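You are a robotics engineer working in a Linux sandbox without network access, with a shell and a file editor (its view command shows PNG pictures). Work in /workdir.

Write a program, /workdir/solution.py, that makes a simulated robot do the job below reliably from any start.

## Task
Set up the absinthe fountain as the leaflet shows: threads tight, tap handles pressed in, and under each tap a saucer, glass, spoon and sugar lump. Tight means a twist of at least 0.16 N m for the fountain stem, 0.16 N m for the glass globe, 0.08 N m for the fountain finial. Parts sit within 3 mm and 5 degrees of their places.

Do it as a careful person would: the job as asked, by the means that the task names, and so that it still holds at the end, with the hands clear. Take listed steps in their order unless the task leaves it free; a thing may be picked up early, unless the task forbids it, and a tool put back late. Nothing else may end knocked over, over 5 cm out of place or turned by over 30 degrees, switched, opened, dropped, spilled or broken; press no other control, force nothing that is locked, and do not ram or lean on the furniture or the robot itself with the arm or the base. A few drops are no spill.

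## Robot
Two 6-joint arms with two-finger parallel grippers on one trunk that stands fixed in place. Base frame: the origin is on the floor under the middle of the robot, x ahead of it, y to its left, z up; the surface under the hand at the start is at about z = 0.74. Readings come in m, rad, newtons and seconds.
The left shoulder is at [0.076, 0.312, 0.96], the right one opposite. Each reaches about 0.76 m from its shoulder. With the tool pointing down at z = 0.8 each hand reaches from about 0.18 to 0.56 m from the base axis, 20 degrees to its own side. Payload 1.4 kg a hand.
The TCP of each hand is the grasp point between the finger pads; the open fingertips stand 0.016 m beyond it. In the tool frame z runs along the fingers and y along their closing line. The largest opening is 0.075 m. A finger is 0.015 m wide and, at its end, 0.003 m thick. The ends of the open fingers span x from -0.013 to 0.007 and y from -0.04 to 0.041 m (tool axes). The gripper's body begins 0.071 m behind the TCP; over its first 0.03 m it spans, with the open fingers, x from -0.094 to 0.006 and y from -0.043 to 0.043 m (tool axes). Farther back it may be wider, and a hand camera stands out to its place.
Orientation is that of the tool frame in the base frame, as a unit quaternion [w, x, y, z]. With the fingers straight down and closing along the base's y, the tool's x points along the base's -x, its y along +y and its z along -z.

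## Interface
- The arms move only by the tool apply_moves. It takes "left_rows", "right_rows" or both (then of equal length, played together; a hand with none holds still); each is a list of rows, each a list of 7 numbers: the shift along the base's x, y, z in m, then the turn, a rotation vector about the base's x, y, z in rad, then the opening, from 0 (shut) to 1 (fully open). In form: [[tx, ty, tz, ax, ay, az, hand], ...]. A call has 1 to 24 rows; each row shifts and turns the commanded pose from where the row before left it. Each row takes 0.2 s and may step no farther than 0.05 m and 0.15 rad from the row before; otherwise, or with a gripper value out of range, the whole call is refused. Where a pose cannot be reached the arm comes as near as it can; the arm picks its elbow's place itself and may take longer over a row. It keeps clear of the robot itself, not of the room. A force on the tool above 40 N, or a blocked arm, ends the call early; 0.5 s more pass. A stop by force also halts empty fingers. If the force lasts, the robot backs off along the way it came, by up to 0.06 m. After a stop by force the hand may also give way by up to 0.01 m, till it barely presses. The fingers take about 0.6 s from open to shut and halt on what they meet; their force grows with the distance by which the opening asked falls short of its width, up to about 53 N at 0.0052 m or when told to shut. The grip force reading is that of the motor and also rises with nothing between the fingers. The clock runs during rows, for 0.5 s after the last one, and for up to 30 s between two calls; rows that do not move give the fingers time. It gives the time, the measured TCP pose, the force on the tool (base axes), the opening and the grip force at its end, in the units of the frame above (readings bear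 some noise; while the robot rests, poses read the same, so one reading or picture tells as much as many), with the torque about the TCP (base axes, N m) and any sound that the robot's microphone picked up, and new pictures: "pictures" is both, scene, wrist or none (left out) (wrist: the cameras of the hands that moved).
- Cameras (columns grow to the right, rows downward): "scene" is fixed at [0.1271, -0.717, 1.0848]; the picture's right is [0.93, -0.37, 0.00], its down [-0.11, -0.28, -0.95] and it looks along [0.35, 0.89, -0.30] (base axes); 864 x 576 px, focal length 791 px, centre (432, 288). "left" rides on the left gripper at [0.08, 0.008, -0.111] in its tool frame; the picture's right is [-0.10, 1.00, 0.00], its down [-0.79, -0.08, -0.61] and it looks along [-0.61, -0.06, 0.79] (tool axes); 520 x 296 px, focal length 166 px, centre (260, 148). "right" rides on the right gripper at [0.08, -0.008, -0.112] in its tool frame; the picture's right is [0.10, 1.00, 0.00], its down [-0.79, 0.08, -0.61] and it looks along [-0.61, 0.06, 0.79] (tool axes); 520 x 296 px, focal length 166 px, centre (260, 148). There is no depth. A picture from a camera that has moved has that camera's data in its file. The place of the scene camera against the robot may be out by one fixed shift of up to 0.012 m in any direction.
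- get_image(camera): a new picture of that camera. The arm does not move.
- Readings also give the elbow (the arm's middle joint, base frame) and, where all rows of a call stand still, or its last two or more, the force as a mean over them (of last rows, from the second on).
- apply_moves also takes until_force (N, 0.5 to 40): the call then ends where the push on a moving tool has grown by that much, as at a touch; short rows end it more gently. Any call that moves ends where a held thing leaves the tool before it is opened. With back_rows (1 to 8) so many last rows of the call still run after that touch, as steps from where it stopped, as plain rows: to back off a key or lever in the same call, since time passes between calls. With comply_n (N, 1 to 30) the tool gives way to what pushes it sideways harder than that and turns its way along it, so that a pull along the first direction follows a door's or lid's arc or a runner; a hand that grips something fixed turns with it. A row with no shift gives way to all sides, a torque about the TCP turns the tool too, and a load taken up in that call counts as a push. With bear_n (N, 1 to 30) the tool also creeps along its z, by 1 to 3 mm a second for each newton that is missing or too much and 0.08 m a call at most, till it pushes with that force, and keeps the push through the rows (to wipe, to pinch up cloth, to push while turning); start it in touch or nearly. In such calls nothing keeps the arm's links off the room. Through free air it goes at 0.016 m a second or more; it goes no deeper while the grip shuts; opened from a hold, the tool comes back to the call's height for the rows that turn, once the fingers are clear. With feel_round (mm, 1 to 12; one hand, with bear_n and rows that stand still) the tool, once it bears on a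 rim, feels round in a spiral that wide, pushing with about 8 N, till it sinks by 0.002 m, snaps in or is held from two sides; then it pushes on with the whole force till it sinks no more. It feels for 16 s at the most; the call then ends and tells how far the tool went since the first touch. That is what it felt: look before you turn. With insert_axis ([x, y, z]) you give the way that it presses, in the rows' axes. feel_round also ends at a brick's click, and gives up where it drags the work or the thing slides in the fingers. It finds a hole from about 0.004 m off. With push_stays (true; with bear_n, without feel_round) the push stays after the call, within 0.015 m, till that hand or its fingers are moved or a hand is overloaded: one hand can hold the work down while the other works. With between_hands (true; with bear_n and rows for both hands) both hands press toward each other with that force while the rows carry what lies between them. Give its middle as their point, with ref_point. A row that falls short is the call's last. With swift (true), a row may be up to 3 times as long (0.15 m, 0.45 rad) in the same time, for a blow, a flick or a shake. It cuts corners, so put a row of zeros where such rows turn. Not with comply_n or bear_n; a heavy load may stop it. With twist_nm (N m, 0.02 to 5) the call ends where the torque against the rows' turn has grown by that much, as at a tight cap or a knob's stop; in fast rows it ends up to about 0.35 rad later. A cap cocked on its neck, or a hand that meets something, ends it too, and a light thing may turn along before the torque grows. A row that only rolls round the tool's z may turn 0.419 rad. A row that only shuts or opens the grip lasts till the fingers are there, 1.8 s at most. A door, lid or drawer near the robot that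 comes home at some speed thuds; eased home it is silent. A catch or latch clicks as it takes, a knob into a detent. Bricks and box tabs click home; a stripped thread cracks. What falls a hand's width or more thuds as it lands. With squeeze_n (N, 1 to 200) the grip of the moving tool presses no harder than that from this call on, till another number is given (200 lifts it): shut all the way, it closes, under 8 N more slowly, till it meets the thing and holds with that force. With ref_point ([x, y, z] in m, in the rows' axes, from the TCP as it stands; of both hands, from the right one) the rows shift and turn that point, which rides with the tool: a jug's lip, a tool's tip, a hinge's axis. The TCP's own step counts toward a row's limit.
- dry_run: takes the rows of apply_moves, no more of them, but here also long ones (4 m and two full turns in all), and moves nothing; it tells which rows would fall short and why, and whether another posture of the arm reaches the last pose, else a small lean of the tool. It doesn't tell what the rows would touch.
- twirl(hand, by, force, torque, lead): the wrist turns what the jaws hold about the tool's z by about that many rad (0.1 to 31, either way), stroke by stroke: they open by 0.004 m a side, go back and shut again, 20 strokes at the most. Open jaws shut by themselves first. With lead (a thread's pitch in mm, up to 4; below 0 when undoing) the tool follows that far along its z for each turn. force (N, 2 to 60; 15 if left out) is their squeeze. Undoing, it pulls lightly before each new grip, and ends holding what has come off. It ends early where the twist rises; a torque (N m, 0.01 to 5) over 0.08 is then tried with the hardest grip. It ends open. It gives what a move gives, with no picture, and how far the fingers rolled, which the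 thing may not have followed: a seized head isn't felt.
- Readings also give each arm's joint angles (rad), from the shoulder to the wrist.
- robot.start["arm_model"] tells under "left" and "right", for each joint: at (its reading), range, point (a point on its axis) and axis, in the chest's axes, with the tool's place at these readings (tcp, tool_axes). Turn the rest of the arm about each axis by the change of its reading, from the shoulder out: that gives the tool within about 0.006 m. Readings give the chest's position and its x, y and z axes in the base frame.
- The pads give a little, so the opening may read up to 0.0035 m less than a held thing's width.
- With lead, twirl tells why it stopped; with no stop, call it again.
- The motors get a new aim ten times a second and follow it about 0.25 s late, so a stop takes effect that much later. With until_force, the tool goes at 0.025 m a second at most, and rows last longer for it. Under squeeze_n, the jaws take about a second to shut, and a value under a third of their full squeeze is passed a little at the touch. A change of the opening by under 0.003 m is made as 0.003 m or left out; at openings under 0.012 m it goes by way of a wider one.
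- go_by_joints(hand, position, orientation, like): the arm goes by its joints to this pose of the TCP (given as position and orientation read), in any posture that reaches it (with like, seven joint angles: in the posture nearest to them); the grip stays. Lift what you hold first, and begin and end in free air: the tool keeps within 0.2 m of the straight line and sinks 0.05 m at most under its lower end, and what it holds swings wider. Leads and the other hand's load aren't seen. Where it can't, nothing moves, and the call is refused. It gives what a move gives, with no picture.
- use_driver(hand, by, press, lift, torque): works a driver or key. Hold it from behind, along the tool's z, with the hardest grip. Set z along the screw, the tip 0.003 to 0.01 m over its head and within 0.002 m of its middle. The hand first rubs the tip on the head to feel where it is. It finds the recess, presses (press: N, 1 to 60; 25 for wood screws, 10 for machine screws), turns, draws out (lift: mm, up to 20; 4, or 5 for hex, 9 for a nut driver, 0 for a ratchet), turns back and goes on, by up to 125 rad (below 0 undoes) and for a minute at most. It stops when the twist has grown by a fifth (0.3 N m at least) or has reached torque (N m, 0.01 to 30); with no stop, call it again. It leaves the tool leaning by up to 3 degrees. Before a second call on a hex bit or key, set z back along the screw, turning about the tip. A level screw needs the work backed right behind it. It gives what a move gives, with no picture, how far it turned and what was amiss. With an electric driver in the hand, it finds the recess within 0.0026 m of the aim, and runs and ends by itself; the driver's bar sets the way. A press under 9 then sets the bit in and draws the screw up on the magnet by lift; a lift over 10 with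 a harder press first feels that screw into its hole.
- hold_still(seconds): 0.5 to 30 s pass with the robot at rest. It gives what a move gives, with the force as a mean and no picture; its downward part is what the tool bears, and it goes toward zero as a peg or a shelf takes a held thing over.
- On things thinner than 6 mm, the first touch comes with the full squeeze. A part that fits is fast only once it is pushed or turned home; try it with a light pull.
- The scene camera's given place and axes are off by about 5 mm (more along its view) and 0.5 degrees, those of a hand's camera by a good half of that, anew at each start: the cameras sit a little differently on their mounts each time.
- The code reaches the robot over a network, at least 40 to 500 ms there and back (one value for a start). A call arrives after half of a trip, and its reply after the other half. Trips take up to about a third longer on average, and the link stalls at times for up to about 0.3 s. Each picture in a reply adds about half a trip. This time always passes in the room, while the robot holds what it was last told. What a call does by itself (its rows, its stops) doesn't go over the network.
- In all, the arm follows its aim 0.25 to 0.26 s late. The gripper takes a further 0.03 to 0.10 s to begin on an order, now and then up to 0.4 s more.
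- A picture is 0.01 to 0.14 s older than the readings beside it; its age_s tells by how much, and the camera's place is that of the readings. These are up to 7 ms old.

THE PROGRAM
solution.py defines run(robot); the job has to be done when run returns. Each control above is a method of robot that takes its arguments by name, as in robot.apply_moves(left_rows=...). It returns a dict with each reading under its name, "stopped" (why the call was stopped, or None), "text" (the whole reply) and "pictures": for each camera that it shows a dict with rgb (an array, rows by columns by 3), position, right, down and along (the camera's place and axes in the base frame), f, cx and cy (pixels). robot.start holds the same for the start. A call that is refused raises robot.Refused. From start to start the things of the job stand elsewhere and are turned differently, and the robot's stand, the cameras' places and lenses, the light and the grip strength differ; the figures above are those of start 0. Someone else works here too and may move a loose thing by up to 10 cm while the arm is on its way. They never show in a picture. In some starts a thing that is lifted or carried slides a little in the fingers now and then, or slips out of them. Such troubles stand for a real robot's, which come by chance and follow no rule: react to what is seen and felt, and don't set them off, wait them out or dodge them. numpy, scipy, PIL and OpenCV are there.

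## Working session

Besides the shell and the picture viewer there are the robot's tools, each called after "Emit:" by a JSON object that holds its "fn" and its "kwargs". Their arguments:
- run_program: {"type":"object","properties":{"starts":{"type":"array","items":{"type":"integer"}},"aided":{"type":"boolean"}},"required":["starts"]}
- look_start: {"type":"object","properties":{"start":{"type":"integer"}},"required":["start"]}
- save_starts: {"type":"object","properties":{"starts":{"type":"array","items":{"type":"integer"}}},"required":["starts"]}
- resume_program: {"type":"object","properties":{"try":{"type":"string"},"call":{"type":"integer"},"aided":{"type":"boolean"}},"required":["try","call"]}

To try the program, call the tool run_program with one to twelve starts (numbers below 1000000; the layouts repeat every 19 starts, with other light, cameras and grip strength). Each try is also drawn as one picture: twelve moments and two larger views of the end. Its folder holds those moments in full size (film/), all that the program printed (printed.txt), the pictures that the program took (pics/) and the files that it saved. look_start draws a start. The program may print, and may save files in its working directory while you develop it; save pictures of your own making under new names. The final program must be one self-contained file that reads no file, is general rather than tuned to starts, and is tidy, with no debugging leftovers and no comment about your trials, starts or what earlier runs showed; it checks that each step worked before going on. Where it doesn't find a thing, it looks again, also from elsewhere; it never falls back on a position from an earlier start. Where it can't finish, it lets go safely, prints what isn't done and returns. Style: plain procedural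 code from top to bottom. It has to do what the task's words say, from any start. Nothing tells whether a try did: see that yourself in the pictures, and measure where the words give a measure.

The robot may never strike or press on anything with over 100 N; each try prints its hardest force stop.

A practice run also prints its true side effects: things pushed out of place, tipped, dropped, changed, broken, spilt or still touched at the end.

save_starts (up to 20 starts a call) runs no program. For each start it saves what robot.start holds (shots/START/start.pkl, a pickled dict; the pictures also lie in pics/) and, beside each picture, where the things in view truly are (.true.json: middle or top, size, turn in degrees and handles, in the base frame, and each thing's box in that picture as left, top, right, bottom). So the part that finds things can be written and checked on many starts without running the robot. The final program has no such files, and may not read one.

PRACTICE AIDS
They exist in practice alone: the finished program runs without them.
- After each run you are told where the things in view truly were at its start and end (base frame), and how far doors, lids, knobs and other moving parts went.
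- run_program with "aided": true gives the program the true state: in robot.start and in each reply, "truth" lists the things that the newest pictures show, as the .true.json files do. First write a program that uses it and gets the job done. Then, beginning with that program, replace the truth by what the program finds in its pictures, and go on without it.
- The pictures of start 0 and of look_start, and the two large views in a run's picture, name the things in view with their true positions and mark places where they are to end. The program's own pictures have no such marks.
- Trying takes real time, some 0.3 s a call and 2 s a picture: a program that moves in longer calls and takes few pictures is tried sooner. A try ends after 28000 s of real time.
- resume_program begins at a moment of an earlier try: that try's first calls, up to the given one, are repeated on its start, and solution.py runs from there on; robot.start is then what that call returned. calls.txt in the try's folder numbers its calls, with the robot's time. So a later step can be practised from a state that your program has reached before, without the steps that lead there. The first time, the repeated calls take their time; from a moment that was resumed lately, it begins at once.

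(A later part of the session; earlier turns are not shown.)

```bash
cd /workdir; cat src/handle.py
```

```text
SQUEEZE = {"stem": 60, "bar": 40, "washer": 6, "globe": 60, "glass": 40, "sugar": 6}
TWIST_GRIP = {"stem": 1.4, "globe": 0.47, "finial": 1.0}


def joints_for(hand, T):
    q, reach = solve(hand, T)
    if np.min(reach) < -0.03:
        raise Trouble(f"a pose is out of the {hand} arm's reach")
    return q


def set_fingers(hand, opening, **options):
    send(hand, [aimed(hand)] * 3, opening, **options)


def withdraw(hand, opening, shifts):
    """Opens the fingers and draws them straight away."""
    T = tool(hand)
    set_fingers(hand, opening)
    follow(hand, solve(hand, shifted(T, shifts))[0], 0.3)


def get_clear(hand, opening=0.0):
    """Draws an empty hand out of a tight place."""
    if not S.held[hand] and (opening or clearance(hand, joints(hand), partner=False)[0] < 0.006):
        find_aim(hand)
        opening = min(max(opening, gap(hand) + 0.008), MAX_GAP)
        way = way_out(hand, tool(hand), opening)
        withdraw(hand, opening, way.shifts if way else np.outer((0.02, 0.04), unit(0.3 * up() - tool(hand)[:3, 2])))


def give_up_grip(thing, hand, grip, way, why):
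    """Backs away from a thing, which is then to be looked for anew and taken another way."""
    S.failures.append(thing.pose @ grip.frame)
    withdraw(hand, grip.opening, way.empty)
    lose(family(thing)[-1], why)


def reach_round(thing, hand, grip, way, from_afar=True):
    """Brings the open fingers round a thing, looking at it anew on the way there."""
    park(other(hand))
    thing.pose, S.gap[hand], views = way.place, grip.opening, []
    back = -(way.place @ grip.frame)[:3, 2]
    shifts = way.empty[-1] + np.array([0.05 * (back + up()), 0.07 * up(), 0.07 * back, 0.03 * (back + up())])
    q, reach = solve(hand, shifted(way.place @ grip.frame, shifts))
    for shift in [*shifts[(reach > 0) & (clearance(hand, q) > 0.02) & from_afar][:1], way.empty[-1]]:
        travel(hand, joints_for(hand, shifted(thing.pose @ grip.frame, shift)))
        views.append(look(hand))
        check_neighbours(thing, views[-1:])
        check_place(thing, views)
        if norm(carry(thing.pose, grip.contact) - carry(way.place, grip.contact)) > 0.008 or difference(thing.shape, way.place, thing.pose)[1] > 0.12:
            raise Trouble(f"the {thing.name} lies otherwise than was thought")
    settle(hand, joints_for(hand, shifted(thing.pose @ grip.frame, way.empty[-1])), tolerance=0.0015)
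    stopped = follow(hand, joints_for(hand, shifted(thing.pose @ grip.frame, np.r_[way.empty[::-1], [np.zeros(3)]])), 0.3)
    goal = joints_for(hand, thing.pose @ grip.frame)
    if stopped or not settle(hand, goal, tolerance=0.0015) and norm((tool(hand) - fk(hand, goal))[:3, 3]) > 0.004:
        give_up_grip(thing, hand, grip, way, "could not be reached")
    check_place(thing, views + [snap(hand)], 0.002)
    settle(hand, joints_for(hand, thing.pose @ grip.frame))


def has_hold(hand, width):
    return max(0.9 * width - 0.005, 0.4 * width) < gap(hand) < 1.1 * width + 0.004


def pick(thing, move):
    hand, grip = move.hand, move.grip
    reach_round(thing, hand, grip, move.start)
    set_fingers(hand, 0, squeeze_n=SQUEEZE.get(thing.kind, 30))
    log("  shut, expected %.1f" % (grip.width * 1000), felt(hand))  # dev
    if not has_hold(hand, grip.width):
        give_up_grip(thing, hand, grip, move.start, "was not between the fingers")
    T, grip.width, thing.home = tool(hand), gap(hand), thing.pose if thing.home is None else thing.home
    thing.in_hand = inv(T) @ thing.pose
    thing.in_hand[1, 3] -= carry(thing.in_hand, grip.contact)[1]
    thing.hand, thing.grip, thing.planned, S.held[hand] = hand, grip, move.end, thing
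    thing.parent, thing.done, thing.fast, thing.sought = None, False, False, False
    follow(hand, solve(hand, shifted(T, move.start.loaded))[0], 0.3)
    check_hold(thing, [look(hand)])
    if has_slid(thing, move.start):
        S.failures.append(T)


def over(thing, place, heights):
    """Joint angles that hold a thing at heights over a place."""
    return joints_for(thing.hand, shifted(place, np.multiply.outer(heights, up())) @ inv(thing.in_hand))


def height_over(thing, place):
    return (world_pose(thing)[:3, 3] - place[:3, 3]) @ up()


def lower(thing, place, height, tolerance=0.0008):
    """Brings a held thing's foot straight up or down, and then precisely, to a height over a place; tells whether it met nothing."""
    follow(thing.hand, over(thing, place, np.linspace(height_over(thing, place), height, 5)[1:]), 0.25)
    return settle(thing.hand, over(thing, place, height), thing.in_hand[:3, 3], tolerance)


def lift_off(thing, way):
    """Lifts a thing that is still held near its place straight up to the top of its way down."""
    top = way.loaded[-1] @ up()
    rise = min(top + 0.004 - height_over(thing, way.place), top + 0.03)
    if thing.hand and rise > 0 and norm(horizontal(middle(thing) - way.origin)) < 0.1:
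        follow(thing.hand, solve(thing.hand, shifted(tool(thing.hand), np.outer(np.linspace(0, rise, 8)[1:], up())))[0], 0.25)


def creep(thing, place, bottom):
    """Lowers a held thing in short, corrected steps till it is down at a height over a place or rests on something.

    It gives how far aside its foot was at the last free step.
    """
    top = height_over(thing, place)
    heights = np.linspace(top, bottom - 0.003, max(int((top - bottom) / 0.0017), 0) + 4)
    goals, foot = over(thing, place, heights), world_pose(thing)[:3, 3] - place[:3, 3]
    for last, goal, height in zip(goals, goals[1:], heights[1:]):
        free = height_over(thing, place)
        nudge(thing.hand, goal, thing.in_hand[:3, 3], goal - last)
        if height_over(thing, place) < free - 0.001:
            foot = world_pose(thing)[:3, 3] - place[:3, 3]
        if not bottom < height_over(thing, place) < height + 0.0035 or norm(horizontal(held_back(thing.hand, thing.in_hand[:3, 3]))) > 0.011:
            break
    return horizontal(foot)


def touch_down(thing, place):
    """Feels at what height a held thing meets its place, and centres it there; gives the place at that height.

    The arm gives way at a slant as it hands over a weight, so a heavy thing is set down anew till it lands in the middle.
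    """
    creep(thing, place, -0.003)
    log("  crept", (world_pose(thing)[:3, 3] - place[:3, 3]) * 1000, felt(thing.hand))  # dev
    place = shifted(place, min(height_over(thing, place), 0.003) * up())
    q, weight = over(thing, place, 0.0), 9.81 * thing.shape.mass * (thing.shape.mass > 0.1)
    J = jacobian(thing.hand, q, place[:3, 3])[3:]
    slant = J / STIFFNESS @ J[2]
    lead = 0.0012 * horizontal(slant) / slant[2] * (weight > 0)
    for _ in range(4):
        lower(thing, shifted(place, lead), 0.0012, 0.0006)
        log("  centred", (world_pose(thing)[:3, 3] - place[:3, 3]) * 1000, felt(thing.hand))  # dev
        if weight:
            follow(thing.hand, q, 0.25, weight, carry(place, thing.shape.weight_at))
        miss = horizontal(world_pose(thing)[:3, 3] - place[:3, 3])
        log("  landed", miss * 1000)  # dev
        if norm(miss) < 0.001:
            break
        lead -= 0.6 * miss * (weight > 0)
    return place


def feel_in(thing, place, mouth):
    """Dabs a held thing on the likeliest spots round its place till it sinks past the mouth; gives the place as it was felt, or None."""
    spots = 0.0013 * rng.normal(size=(400, 2)) @ S.table[:3, :2].T
    odds, spot = np.ones(len(spots)), np.zeros(3)
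    for _ in range(7):
        aside = spot + creep(thing, shifted(place, spot), mouth - 0.003)
        log("  dab", spot * 1000, aside * 1000, "h %.1f mouth %.1f" % (height_over(thing, place) * 1000, mouth * 1000), felt(thing.hand))  # dev
        if height_over(thing, place) < mouth - 0.0025:
            return shifted(place, (spot + aside * (thing.grip.contact[2] < 0.06)) / 2)
        odds *= 0.15 + 0.85 * ramp(norm(spots - aside, axis=1), 0.0007, 0.0016)
        spot = spots[((norm(spots - spots[:, None], axis=2) < 0.001) @ odds).argmax()]
        lower(thing, shifted(place, spot), height_over(thing, place) + 0.003)
    return None


def slide_to(thing, place, height, push=0.0):
    """Moves a held thing straight down to a height over a place, if need be under a push; tells whether it got there."""
    if height_over(thing, place) > height + 0.002:
        q = over(thing, place, np.linspace(height_over(thing, place), height, 4)[1:])
        follow(thing.hand, q, 0.25, push, place[:3, 3])
        if push:
            follow(thing.hand, q[-1], 0.25)
        log("  at %.1f push %.1f" % (height * 1000, push), (world_pose(thing)[:3, 3] - place[:3, 3]) * 1000, felt(thing.hand))  # dev
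    return height_over(thing, place) < height + 0.0035 + 0.1 * height


def insert(thing, place, mouth):
    """Takes a held thing from just over the mouth down to its place; gives that place as it was felt."""
    felt_place, guided = feel_in(thing, place, mouth), thing.grip.contact[2] < 0.06
    for height in [*np.arange(mouth - 0.018, 0.004, -0.025), 0]:
        if felt_place is None:
            break
        down = slide_to(thing, felt_place, height)
        if guided:
            felt_place = shifted(felt_place, 0.7 * horizontal(world_pose(thing)[:3, 3] - felt_place[:3, 3]))
            down = down or slide_to(thing, felt_place, height, 1.5 + 9.81 * thing.shape.mass)
        if not down:
            felt_place = feel_in(thing, felt_place, height_over(thing, place))
    if felt_place is None:
        raise Trouble(f"the {thing.name} did not go in")
    return felt_place


def release(thing, place, way, drop=None):
    """Leaves a held thing at its place; unless it is to drop the last bit, the weight of a heavy one is handed over before the fingers open."""
    hand, q = thing.hand, over(thing, place, drop or 0.0)
    let_go(thing)
    if thing.shape.mass > 0.1 and drop:
        send(hand, [motor_aim(hand, q)] * 2, thing.grip.opening)
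    elif thing.shape.mass > 0.1:
        follow(hand, q, 0.25)
        log("  handed", (carry(tool(hand), thing.in_hand[:3, 3]) - place[:3, 3]) * 1000, felt(hand))  # dev
    thing.pose = place
    withdraw(hand, thing.grip.opening, way.empty)


def has_slid(thing, way, leeway=1.0):
    """Whether a held thing sits otherwise in the fingers than it did when its way was planned."""
    shift, turn = difference(thing.shape, way.in_hand, thing.in_hand)
    return shift > 0.008 * leeway or turn > 0.12 * leeway


def approach(thing, where):
    """How a held thing gets from here to a site, with a clear path to the top of its way down; or None."""
    park(other(thing.hand))
    way = landing(thing, where)
    if not way and norm(thing.planned.origin - where.origin) < 0.002 and not has_slid(thing, thing.planned, 0.5):
        way = thing.planned
    if way:
        way.path = plan_route(thing.hand, over(thing, way.place, way.loaded[-1] @ up()), 0.027)
    return way if way and way.path is not None else None


def check_carried(thing, way, views):
    check_hold(thing, views)
    if has_slid(thing, way):
        raise Trouble(f"the {thing.name} moved in the fingers")


def put_down(thing, way):
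    hand = thing.hand
    go(hand, way.path, 0.8)
    views = [look(hand)]
    check_carried(thing, way, views)
    check_neighbours(thing, views)
    lower(thing, way.place, 0.0005, 0.0012)
    release(thing, way.place, way)
    thing.pose = shifted(thing.pose, ((way.origin - way.place[:3, 3]) @ up()) * up())
    check_place(thing, [look(hand)], 0.004)


def let_down(hand):
    """Lowers what a hand holds till it rests on something, and lets go of it there."""
    for _ in range(60):
        T = tool(hand)
        if not S.held[hand] or held_back(hand, np.zeros(3))[2] < -0.008:
            break
        send(hand, [motor_aim(hand, solve(hand, shifted(T, -depth * up()))[0]) for depth in (0.004, 0.008, 0.012)])
    if S.held[hand]:
        let_go(S.held[hand])
    get_clear(hand)


def post_helper(thing, way, point, parent):
    """Brings the other hand's camera to where it sees a point across the view of the working hand; tells whether it could."""
    hand, helper = thing.hand, other(thing.hand)
    T = way.place @ inv(thing.in_hand)
    facing = solve(hand, shifted(T, np.array([np.zeros(3), way.empty[-1]])))[0]
    own = carry(tool(hand), S.mount[hand][:3, 3]) - point
    add_thing("seated", thing.shape, way.place)
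    goal = viewpoint(helper, point, 0.35, [own, -own], [parent.name, "seated"], facing=facing)
    del S.things["seated"]
    if goal is not None:
        travel(helper, goal)
        send(helper, [aimed(helper)])
    return goal is not None


def align(thing, parent, views):
    """Fits a held thing and what it is to go on together, starting from several heights."""
    pairs = [(holding(thing), resting(parent)) for _ in range(3)]
    for (carried, base), lift in zip(pairs, (0, 0.003, -0.003)):
        carried.place = carried.start @ pose(p=lift * EZ)
        fit([carried, base], views, (0.005, 0.003, 0.002, 0.001, 0.0005, 0.0003), 0.0015)
    carried, base = max(pairs, key=lambda pair: pair[0].support + pair[1].support)
    note("align", thing, carried, views); note("align", parent, base, views)  # dev
    if not borne_out(parent, base):
        lose(family(parent)[-1], "is not where it was")
    thing.in_hand = carried.place
    shift_thing(parent, base.place)


def fit_on_seat(thing, start, views, coarse):
    """Fits a thing and what it sits on together."""
    placed = guess(thing.shape, start, doubt(start, 0.003, 0.003, 0.04, 0.08, up()), [thing.name])
    placed.base = resting(thing.parent, 0.001 if thing.parent.parent else 0.003)
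    fit([placed, placed.base], views, (0.008, 0.006, 0.004, 0.002, 0.001, 0.0005, 0.0003)[0 if coarse else 2:], 0.0012)
    note("inspect", thing, placed, views); note("inspect", thing.parent, placed.base, views)  # dev
    placed.seen = placed.counts.max(initial=0) >= 15 and placed.support > SEAT_SUPPORT.get(thing.kind, 0.22)
    placed.found, seat = thing.parent.pose @ inv(placed.base.place) @ placed.place, thing.parent.pose @ thing.seat
    waist = thing.shape.centre[2] * EZ * (thing.kind != "guard")
    placed.off, placed.turned = carry(placed.found, waist) - carry(seat, waist), difference(thing.shape, seat, placed.found)[1]
    if thing.kind == "handle":
        placed.turned = max(placed.turned, abs(bar_skew(thing.parent, placed.base.place)))
    log("  off", placed.off * 1000, "%.1f deg" % (placed.turned * 57.3))  # dev
    return placed


def inspect(thing, views):
    """Fits a thing that has been left on its seat, from more sides if in doubt; gives how far it is off sideways and upward (m), and turned (rad)."""
    placed = fit_on_seat(thing, thing.pose, views, False)
    if not placed.seen or norm(placed.off) > 0.0018 or placed.turned > 0.04 or FITTINGS[thing.kind].drop and len(views) < 4:
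        views = views[-3:] + glance(middle(thing), 3, skip=[t.name for t in S.things.values() if t in family(thing) or thing in family(t)])
        placed = fit_on_seat(thing, thing.pose, views, not placed.seen)
    if placed.support < 0.36 and not thing.fast:
        turned = fit_on_seat(thing, seat_scan(thing, views, 0.012), views, False)
        placed = turned if turned.seen and turned.support > max(1.3 * placed.support, 0.27) else placed
    if not placed.seen:
        stays = borne_out(thing.parent, placed.base)
        if stays and thing.fast:
            return np.zeros(3), 0.0, 0.0
        if not thing.fast and (stays or not thing.parent.parent):
            thing.parent, thing.done = None, False
        lose(family(thing)[-1], "is not where it was put")
    shift_thing(thing, placed.found)
    return horizontal(placed.off), placed.off @ up(), placed.turned


def press(thing, place):
    """Pushes a held thing home, harder each time, and tells whether it snapped in; the push is taken off again within the same move."""
    hand, q = thing.hand, over(thing, place, 0.0)
    for force in FITTINGS[thing.kind].push * np.array([0.7, 0.85, 1]):
        force = most_push(hand, q, force, place[:3, 3], MAX_BRIEF_LAG)
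        stopped = send(hand, [motor_aim(hand, q, share * force, place[:3, 3]) for share in np.interp(np.arange(1, 25), [0, 10, 15, 24], [0, 1, 1, 0.05])])
        log("  press %.1f" % force, (world_pose(thing)[:3, 3] - place[:3, 3]) * 1000, felt(hand))  # dev
        thing.fast |= "snap" in S.now["text"] or "click" in S.now["text"]
        if thing.fast or stopped or height_over(thing, place) > 0.007:
            break
    return thing.fast


def bar_skew(bar, place):
    """By what angle the tap bar at a place is turned from the line of the plinth."""
    off = inv(bar.parent.pose @ bar.seat) @ place
    return np.arctan(off[1, 0] / off[0, 0])


def square_bar(bar, handle, place):
    """Turns the tap bar into line by a handle that is held in it; gives the handle's new place."""
    turn = turn_about(bar.pose[:3, 3], -bar_skew(bar, bar.pose) * up())
    shift_thing(bar, turn @ bar.pose)
    settle(handle.hand, over(handle, turn @ place, height_over(handle, place)), handle.in_hand[:3, 3], 0.001)
    log("  squared", np.degrees(rotvec(turn[:3, :3])), (world_pose(handle) - turn @ place)[:3, 3] * 1000, felt(handle.hand))  # dev
    return turn @ place


def start_thread(thing, place):
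    """Turns a held part onto its thread under a light push, and makes sure that a pull no longer lifts it; gives where it then stands."""
    hand, foot = thing.hand, place[:3, 3]
    places = place @ pose(axis_turn(2, -np.linspace(0, FITTINGS[thing.kind].start, 9)))
    q = joints_for(hand, places @ inv(thing.in_hand))
    follow(hand, q, 0.3, 5 + 9.81 * thing.shape.mass, foot)
    low = height_over(thing, place)
    log("  turned", (world_pose(thing)[:3, 3] - place[:3, 3]) * 1000, felt(hand))  # dev
    follow(hand, q[-1], 0.25, -3.5, foot)
    log("  pulled", (world_pose(thing)[:3, 3] - place[:3, 3]) * 1000, felt(hand))  # dev
    if height_over(thing, place) > low + 0.003:
        raise Trouble(f"the {thing.name} did not catch its thread")
    return places


def twist_on(thing, hand):
    """The twist with which a thing resists a clockwise turn; a high one is the mean of three readings."""
    twists = []
    while len(twists) < (3 if sum(twists) > 0.07 else 1):
        if twists:
            send(hand, [aimed(hand)])
        twists.append((S.now[hand + "_moment"] + np.cross(tool(hand)[:3, 3] - thing.pose[:3, 3], S.now[hand + "_force"])) @ up())
    return np.mean(twists)


def tighten(thing):
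    """Screws a started part down, stroke by stroke, till it has twice stood firm against well over the twist that it needs.

    The fingers squeeze so lightly that they slip before the work is moved.
    """
    how, stroke = FITTINGS[thing.kind], turning_grip(thing, FITTINGS[thing.kind].bear)
    hand, grip, twists, firm = stroke.hand, stroke.grip, [], 0
    log("===== tighten", thing.name, hand, "c%.1f" % stroke.cost, grip.contact * 1000, len(stroke.angles), "pitch %.0f" % np.degrees(np.arcsin(-grip.frame[2, 2])))  # dev
    reach_round(thing, hand, grip, stroke)
    seat = thing.parent.pose @ thing.seat
    for _ in range(int(50 / stroke.angles[-1])):
        slips = (np.array(twists) > 0.12).sum()
        set_fingers(hand, 0, squeeze_n=min(TWIST_GRIP[thing.kind] / grip.width * 1.06 ** min(slips, 8), 60))
        if not has_hold(hand, grip.width):
            break
        sink = np.clip(0.0002 * stroke.angles, 0, max(height_over(thing, seat), 0))
        q = joints_for(hand, thing.pose @ pose(axis_turn(2, -stroke.angles), -np.outer(sink, EZ)) @ grip.frame)
        for first in range(1, len(q), 2):
            last = min(first + 1, len(q) - 1)
            follow(hand, q[first:last + 1], 0.8, how.bear, thing.pose[:3, 3])
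            twists.append(twist_on(thing, hand))
            firm += twists[-1] > 1.25 * how.thread + np.clip(np.median(twists), 0, 0.05)
            if firm == 2:
                break
        log("  stroke", " ".join("%.2f" % t for t in twists[-(last + 1) // 2:]), (tool(hand)[:3, 3] - fk(hand, q[last])[:3, 3]) * 1000, felt(hand))  # dev
        follow(hand, q[last], 0.25)
        thing.pose = shifted(thing.pose, -sink[last] * up())
        if thing.kind == "finial":
            shift_thing(thing.parent, shifted(thing.parent.pose, horizontal((tool(hand) - fk(hand, q[last]))[:3, 3])))
        set_fingers(hand, grip.opening)
        follow(hand, joints_for(hand, thing.pose @ pose(axis_turn(2, -stroke.angles[last::-1])) @ grip.frame), 0.9)
        if firm == 2:
            break
        settle(hand, joints_for(hand, thing.pose @ grip.frame), tolerance=0.0015, tries=2)
    withdraw(hand, grip.opening, stroke.empty)
    if firm < 2:
        raise Trouble(f"the {thing.name} did not come tight")
    thing.fast = True
    return [hand]


def line_up(thing, parent, way, hands, height, carried=False):
    """Centres a held thing by sight at a height over its seat, and gives the seat's place."""
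    views, before = [snap(hand) for hand in hands], parent.pose
    if carried or abs(gap(thing.hand) - thing.grip.width) > 0.0006:
        check_carried(thing, way, views)
    align(thing, parent, views)
    way.place = parent.pose @ inv(before) @ way.place
    settle(thing.hand, over(thing, way.place, height_over(thing, way.place)), thing.in_hand[:3, 3], 0.002)
    if not lower(thing, way.place, height, 0.0006) and height_over(thing, way.place) > height + 0.003:
        raise Trouble(f"the {thing.name} met something over its seat")
    return way.place


def mount(thing, parent, way):
    """Carries a held thing over its seat, lines it up by sight, and leaves it there; gives the hands that can see it."""
    how, hand, mouth = FITTINGS[thing.kind], thing.hand, way.loaded[-1] @ up() - 0.012
    go(hand, way.path, 0.8)
    hands = [hand] + [other(hand)] * post_helper(thing, way, way.place[:3, 3] + (mouth + 0.004) * up(), parent)
    line_up(thing, parent, way, hands, mouth + 0.004, True)
    place = line_up(thing, parent, way, hands, mouth + 0.0029)
    if how.feels:
        place = insert(thing, place, mouth)
    if how.drop:
        lower(thing, way.place, how.drop, 0.0008)
        place = line_up(thing, parent, way, hands, how.drop)
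        log("  hover", (world_pose(thing)[:3, 3] - place[:3, 3]) * 1000, felt(hand))  # dev
    elif not how.feels:
        place = touch_down(thing, place)
    if how.push:
        place = shifted(place, -how.stop * up())
        if not press(thing, place):
            raise Trouble(f"the {thing.name} did not snap in")
        place = square_bar(parent, thing, shifted(way.place, -how.stop * up()))
    if how.start:
        park(other(hand))
        places = start_thread(thing, place)
        place, way.empty = places[-1], way.empty @ (places[-1] @ inv(place))[:3, :3].T
    release(thing, place, way, how.drop)
    return hands
```

```bash
cd /workdir; cat src/job.py src/seats.py src/survey.py
```

```text
STEPS = [("stem", "plinth", at(z=20)), ("bar", "stem", at(z=210)), ("washer", "bar", at(z=18.4)), ("globe", "bar", at(z=21.4)),
         ("handle 1", "bar", at(86, 0, 8.7)), ("handle 2", "bar", at(-86, 0, 8.7)), ("guard", "globe", at(z=20.5)),
         ("finial", "lid", at(z=28)), ("lid", "globe", at(z=132.4)),
         ("saucer 1", "plinth", at(118, 0, 15)), ("saucer 2", "plinth", at(-118, 0, 15)),
         ("glass 1", "saucer 1", at(z=4.5)), ("glass 2", "saucer 2", at(z=4.5)),
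         ("spoon 1", "glass 1", at(z=126, turn=(0, 0, 90))), ("spoon 2", "glass 2", at(z=126, turn=(0, 0, 90))),
         ("sugar 1", "spoon 1", at(z=2)), ("sugar 2", "spoon 2", at(z=2))]
STOCK = ["plinth", "leaflet", "saucer 1", "saucer 2", "holder", "bar", "bar stand", "rack", "washer", "washer stand", "lid", "stem", "dish",
         "finial", "handle 1", "handle 2", "spoon 1", "spoon 2", "globe", "glass 1", "glass 2", "guard", "sugar 1", "sugar 2"]


def take_stock(views):
    """Finds the table and everything on it; what the pictures do not show counts as lost."""
    S.table, S.things = pose(p=TABLE_Z * EZ), {}
    find_table(views)
    for name in STOCK:
        kind, low, high = name.rstrip(" 12"), -TABLE_HALF - 0.02, TABLE_HALF + 0.02
        if kind == "sugar" and not S.things["dish"].lost:
            low, high = carry(inv(S.table), middle(S.things["dish"]))[:2] + np.array([[-0.03], [0.03]])
        result = search(kind, views, low, high)
        thing = add_thing(name, SHAPES[kind], result.place if result else S.table)
        thing.lost = thing.absent = not result or result.score < 0.15
        thing.misses = 4 * thing.lost
        log("  stock", name, "%.2f" % (result.score if result else 0), carry(inv(S.table), middle(thing)) * 1000)  # dev
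        if kind in ("plinth", "dish"):
            level_table(views)
    S.fields.clear()
    add_thing("room", SURROUNDINGS, S.table)
    plinth = S.things["plinth"]
    plinth.pose = min(like_places(plinth.shape, plinth.pose), key=lambda place: place[1, 0])


def aside(thing, goal=None, away=None, lean=0.0):
    """Free spots for a thing, the likeliest first: on its way to a goal, or away from a point that is to be cleared."""
    spots = free_spots(thing, lean)
    cost = 4 * norm(spots[:, :3, 3] - middle(thing), axis=1) + 2 * (spots[:, 2, 2] < 0.9) + rng.exponential(0.3, len(spots))
    cost += 10 * (norm(spots[:, :2, 3] - S.things["plinth"].pose[:2, 3], axis=1) < 0.25)
    if goal:
        cost += np.minimum(promise(thing, spots, {hand: hold_costs(hand, thing, goal) for hand in HANDS}), 8)
    if away is not None:
        cost += 10 * (norm(spots[:, :2, 3] - away[:2], axis=1) < 0.22)
    if thing.hand:
        T = spots[:, None] @ like_places(thing.shape, np.eye(4)) @ inv(thing.in_hand)
        low = over_table(thing.hand, T.reshape(-1, 4, 4), np.full(T[..., 0, 0].size, thing.grip.opening)).reshape(T.shape[:2]) < 0
        cost += 20 * ((solve(thing.hand, T)[1] < 0.05) | low).all(1)
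    else:
        here = site(thing.shape, thing.pose, count=36)
        cost += np.minimum(promise(thing, spots, {hand: hold_costs(hand, thing, here) for hand in HANDS}), 30)
    spots = list(spots[np.argsort(cost)[:25]])
    if thing.kind in ("spoon", "washer", "bar") and thing.home is not None and norm(thing.home[:3, 3] - thing.pose[:3, 3]) > 0.1:
        spots.insert(0, thing.home)
    return [spot_site(thing, spot) for spot in spots]


def spot_for(thing, goal=None):
    """A spot at which a held thing can be put down with the grip as it is, and the way there."""
    for lean in (0.0, 0.3, 0.6, 0.9):
        for spot in aside(thing, goal, lean=lean):
            way = approach(thing, spot)
            if way:
                log("===== aside", thing.name, way.place[:3, 3] * 1000, lean)  # dev
                return spot, way
    raise Trouble(f"there is no spot to put the {thing.name} down")


def blocker_of(thing):
    """The loose part without which the hands get at a thing best, or None."""
    here, gains = site(thing.shape, thing.pose, count=36), {}
    near = [t for t in S.things.values() if t.kind in HOLDS and t is not thing and not t.parent and norm(middle(t) - middle(thing)) < 0.22]
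    for each in near:
        each.absent = True
        gains[each.name] = sum(np.exp(-hold_costs(hand, thing, here)[0] / 3).sum() for hand in HANDS) * (1 + middle(each)[2] - middle(thing)[2])
        each.absent = False
    return max(near, key=lambda each: gains[each.name], default=None)


def fetch(thing, goal):
    """Picks a thing up, or first what lies on it or in the way; gives the spot that this is to be carried to, if not to the goal."""
    burden = max((t for t in S.things.values() if thing in family(t)[1:]), key=lambda t: len(family(t)), default=None)
    move = None
    for _ in range(0 if burden else 3):
        move = plan_move(thing, goal) or move
        if move and (move.site is goal or move.onward):
            break
        del S.grips[thing.name, thing.kind], thing.onward[:]
    if move is None:
        blocker = burden or blocker_of(thing)
        moves = (plan_move(blocker, spot, 0) for spot in aside(blocker, away=middle(thing))[:3]) if blocker else ()
        thing, move = blocker, next(filter(None, moves), None)
    if move is None:
        S.grips.clear()
        raise Trouble("no grip is within reach")
    log("=====", thing.name, told(move), "final" if move.site is goal else "stop")  # dev
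    pick(thing, move)
    thing.onward = thing.onward + move.onward
    return None if move.site is goal else move.site


def check_seat(thing, views, leeway):
    """Makes sure by sight that a thing sits at its place, on its own seat and in the whole."""
    parent, how = thing.parent, FITTINGS[thing.kind]
    aside_by, above, turned = inspect(thing, views)
    thing.off = (parent.off + aside_by) * bool(how.drop or not how.feels)
    faults = [norm(aside_by) / (0.002 if how.drop else 0.0025), norm(thing.off) / 0.0026, abs(above) / 0.003, turned / how.turn]
    if not how.thread and max(faults) > leeway or how.push and not thing.fast:
        thing.parent, thing.done, thing.faults = None, False, thing.faults + 1
        thing.lead = thing.lead - (aside_by + parent.off / 2) / 2 * bool(how.drop and norm(aside_by) < 0.005)
        raise Trouble(f"the {thing.name} sits off its place")
    shift_thing(thing, shifted(parent.pose @ thing.seat, aside_by))
    thing.done = True


def recover(thing, parent, seat):
    """Looks for whatever has been lost; a thing that was lost near its seat is first looked for on it."""
    near = norm(horizontal(thing.pose[:3, 3] - (parent.pose @ seat)[:3, 3])) < 0.04
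    if thing.lost and near and not (thing.sought or thing.parent or family(parent)[-1].lost):
        thing.parent, thing.seat, thing.pose = parent, seat, parent.pose @ seat
        thing.sought, thing.lost, thing.absent = True, False, False
        inspect(thing, [])
        thing.sought, thing.faults = False, thing.faults + 3
    for each in list(S.things.values()):
        needed = each is thing or each in family(parent)
        if each.lost or each.absent and needed:
            relocate(each)
        if each.absent and needed:
            raise Impasse(f"the {each.name} cannot be found")


def advance(thing, parent, seat, plan):
    """Takes the next step that brings a thing onto its seat."""
    held, how, hands = S.held["left"] or S.held["right"], FITTINGS[thing.kind], []
    for hand in HANDS if plan.upset else ():
        get_clear(hand)
    plan.upset = False
    recover(thing, parent, seat)
    if thing.parent is None:
        goal = seat_site(thing, parent, inv(parent.pose) @ shifted(parent.pose @ seat, thing.lead - parent.off / 2))
        if held is None:
            plan.stop = fetch(thing, goal)
            return
        way = approach(held, plan.stop or goal) if (plan.stop or held is thing) and held.grip.faults < 3 else None
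        if way is None:
            (plan.stop, way), held.grip.faults = spot_for(held, goal if held is thing else None), 0
        try:
            if plan.stop:
                put_down(held, way)
                return
            hands = mount(thing, parent, way)
        except Trouble:
            held.grip.faults += 1
            S.failures += [way.place @ inv(held.in_hand)] * (held.grip.faults > 1)
            lift_off(held, way)
            raise
        thing.parent, thing.seat = parent, seat
        if not how.thread:
            rest = min(like_places(thing.shape, parent.pose @ seat), key=lambda place: norm(place - thing.pose))
            thing.pose = shifted(rest, horizontal(thing.pose[:3, 3] - rest[:3, 3]))
    if how.thread and not thing.fast:
        checkpoint(thing.name + "_started")  # dev
        hands = tighten(thing)
    if thing.kind == "finial":
        thing.done, parent.kind, parent.shape = True, "crowned lid", SHAPES["crowned lid"]
        del S.things[thing.name]
    else:
        check_seat(thing, [look(hand) for hand in hands], 1 + 0.07 * thing.faults)


def install(name, parent_name, seat):
    thing, parent, plan = S.things[name], S.things[parent_name], Bag(stop=None, upset=False, troubles=0)
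    for _ in range(40):
        try:
            advance(thing, parent, seat, plan)
        except MISHAPS as trouble:
            log("TROUBLE", trouble if isinstance(trouble, Trouble) else traceback.format_exc())  # dev
            plan.upset, plan.troubles = True, plan.troubles + 1
            if plan.troubles > 10:
                raise
        if thing.done:
            checkpoint(name.replace(" ", ""))  # dev
            return
    raise Trouble(f"the {name} could not be brought to its place")


def undone():
    return [step for step in STEPS if step[0] in S.things and not S.things[step[0]].done]


def review():
    """Looks the place settings over once more; a part that has been shifted counts as not done."""
    for number in "12":
        setting = [S.things[f"{kind} {number}"] for kind in ("saucer", "glass", "spoon", "sugar")]
        views = glance(middle(setting[1]) + 0.03 * up(), 4, skip=[t.name for t in setting])
        for thing in setting:
            try:
                check_seat(thing, views, 1.65 + 0.07 * thing.faults)
            except Trouble as trouble:
                log("REVIEW", trouble)  # dev
                thing.done = False
                break


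def leave():
    """Puts down what the hands still hold, and takes them clear of the work."""
    for hand in HANDS:
        try:
            if S.held[hand]:
                put_down(S.held[hand], spot_for(S.held[hand])[1])
        except MISHAPS:
            let_down(hand)
    for hand in HANDS:
        try:
            get_clear(hand)
            park(hand)
        except MISHAPS as trouble:
            print(f"The {hand} hand is not at rest: {trouble}.")


def run(robot):
    begin(robot)
    try:
        take_stock(survey())
        for _ in range(3):
            while undone():
                install(*undone()[0])
            review()
            if not undone():
                break
    except (Impasse, *MISHAPS) as trouble:
        print(f"Stopped: {trouble}.")
    leave()
    missing = [step[0] for step in (undone() if "plinth" in S.things else STEPS)]
    print("Not done: " + ", ".join(missing) + "." if missing else "The fountain is set up.")
def fitting(mouth, stop=0, slack=((0, 0),), thread=0.0, start=0.0, bear=1.0, push=0.0, feels=True, drop=None, turn=0.06):
    """How a part meets its seat, in mm over it: where it first engages and how far it goes down freely.

    Slack lists tilts (rad) and further heights at which it may be let go. Thread is the twist (N m) that it needs, start the turn (rad)
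    after which it stands by itself, and bear the push (N) that keeps the work still while it is turned. Push is the force (N) that presses
    it home, a part that feels has to find a hole or a pin, drop is the height at which a part that nothing guides is centred and let go,
    and turn is how askew (rad) it may sit.
    """
    return Bag(mouth=mouth / 1000, stop=stop / 1000, slack=[(tilt, lift / 1000) for tilt, lift in slack], thread=thread, start=start,
               bear=bear, push=push, feels=feels, drop=drop and drop / 1000, turn=turn)


FITTINGS = {
    "stem": fitting(13, 5, thread=0.16, start=1.0),
    "bar": fitting(30, turn=0.04),
    "washer": fitting(11.6, slack=((0, 1), (0, 3), (0, 5))),
    "globe": fitting(8.6, 4, thread=0.16, start=1.0),
    "handle": fitting(13.7, 4, push=23, turn=0.052),
    "guard": fitting(119.5, slack=((0, 2), (0, 4), (0, 7), (0, 10)), drop=0.5),
    "finial": fitting(8.6, 4.5, thread=0.08, bear=19),
    "crowned lid": fitting(7.6),
    "saucer": fitting(5, slack=((0, 0), (0, 2)), feels=False),
    "glass": fitting(14, feels=False, drop=2.5),
    "spoon": fitting(0, feels=False, drop=1.2),
    "sugar": fitting(0, slack=((0, 0), (0.2, 1), (-0.2, 1)), feels=False, drop=1.2),
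}


def family(thing):
    """A thing and all that it is mounted on."""
    return [thing] + family(thing.parent) if thing else []


def seat_site(thing, parent, seat):
    how = FITTINGS[thing.kind]
    skip = tuple(t.name for t in family(parent) + [t for t in S.things.values() if t.parent is parent and t.kind in ("washer", "guard")])
    return site(thing.shape, shifted(parent.pose @ seat, how.stop * up()), how.mouth - how.stop + 0.012, skip, how.start, how.slack, how.push)
TABLE_Z = 0.74
SURVEY = {
    "left": [(0.32, 0.40, 0.93, 10, 100, 10), (0.34, 0.50, 0.95, -50, 90, -40), (0.42, 0.61, 0.95, -30, 50, -30),
             (0.40, 0.68, 0.94, 30, 70, 20), (0.45, 0.58, 0.94, 40, 60, -20), (0.32, 0.58, 1.15, 10, 50, 60),
             (0.38, 0.56, 0.93, -10, 40, -10), (0.30, 0.49, 0.93, -10, 55, -70), (0.45, 0.30, 0.93, 30, 45, -40),
             (0.45, 0.33, 0.93, -60, 90, 50), (0.45, 0.11, 0.93, -60, 45, 20), (0.35, 0.11, 0.93, 0, 65, -10),
             (0.35, 0.19, 1.15, 0, 50, 50), (0.36, 0.15, 0.93, 40, 35, 70), (0.42, 0.10, 0.93, -60, 90, -50)],
    "right": [(0.34, -0.35, 0.95, 90, 85, 60), (0.40, -0.38, 0.93, 60, 40, 20), (0.45, -0.28, 0.93, 70, 95, -50),
              (0.41, -0.01, 1.15, 50, 55, -100), (0.39, 0.11, 0.93, 60, 75, -70), (0.43, 0.15, 1.05, 20, 35, -50),
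              (0.38, 0.10, 0.93, 60, 40, -100), (0.40, -0.02, 0.93, 40, 70, 20), (0.29, 0.01, 0.95, -40, 90, -30),
              (0.37, 0.11, 0.93, 50, 75, 50), (0.36, -0.03, 0.95, 10, 45, 70), (0.40, -0.20, 0.93, 50, 40, 60),
              (0.46, -0.10, 0.93, 0, 62, 0), (0.46, -0.26, 0.93, 0, 62, 0), (0.33, -0.22, 0.93, 0, 85, 0)]}


def rest_joints(hand):
    return solve(hand, pose(aim(rad(35) * SIDE[hand], rad(75)), (0.27, 0.47 * SIDE[hand], 1.03)))[0]


def park(hand):
    if np.abs(joints(hand) - rest_joints(hand)).max() > 0.1:
        travel(hand, rest_joints(hand))


def begin(robot):
    S.robot, S.now, S.things, S.fields, S.adrift = robot, robot.start, {}, {}, set()
    for hand in HANDS:
        S.offset[hand], S.flex[hand], S.mount[hand] = np.zeros(6), USUAL_FLEX.copy(), nominal_mount(hand)
        S.held[hand], S.sag[hand], S.gap[hand], S.aim[hand] = None, np.zeros(6), gap(hand), fk(hand, read_joints(hand))
    add_thing("table", shape(block((150, -1500, 0), (1500, 1500, 1000 * TABLE_Z), GREY)), np.eye(4))
    add_thing("unknown", shape(block((200, -1500, 700), (1500, 1500, 885), GREY), block((560, -1500, 700), (1500, 1500, 1020), GREY)), np.eye(4))


def survey():
    """Looks over the table from many sides and calibrates both arms from those pictures."""
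    views = []
    park("right")
    for hand in HANDS:
        for k, (x, y, z, *angles) in enumerate(SURVEY[hand]):
            S.gap[hand] = MAX_GAP * (k % 2)
            travel(hand, solve(hand, pose(aim(*rad(angles)), (x, y, z)))[0], 1.05, 0.012)
            send(hand, [aimed(hand)] * 2)
            views.append(snap(hand))
            describe(views[-1])
        park(hand)
    calibrate(views, match_views(views))
    return views
```

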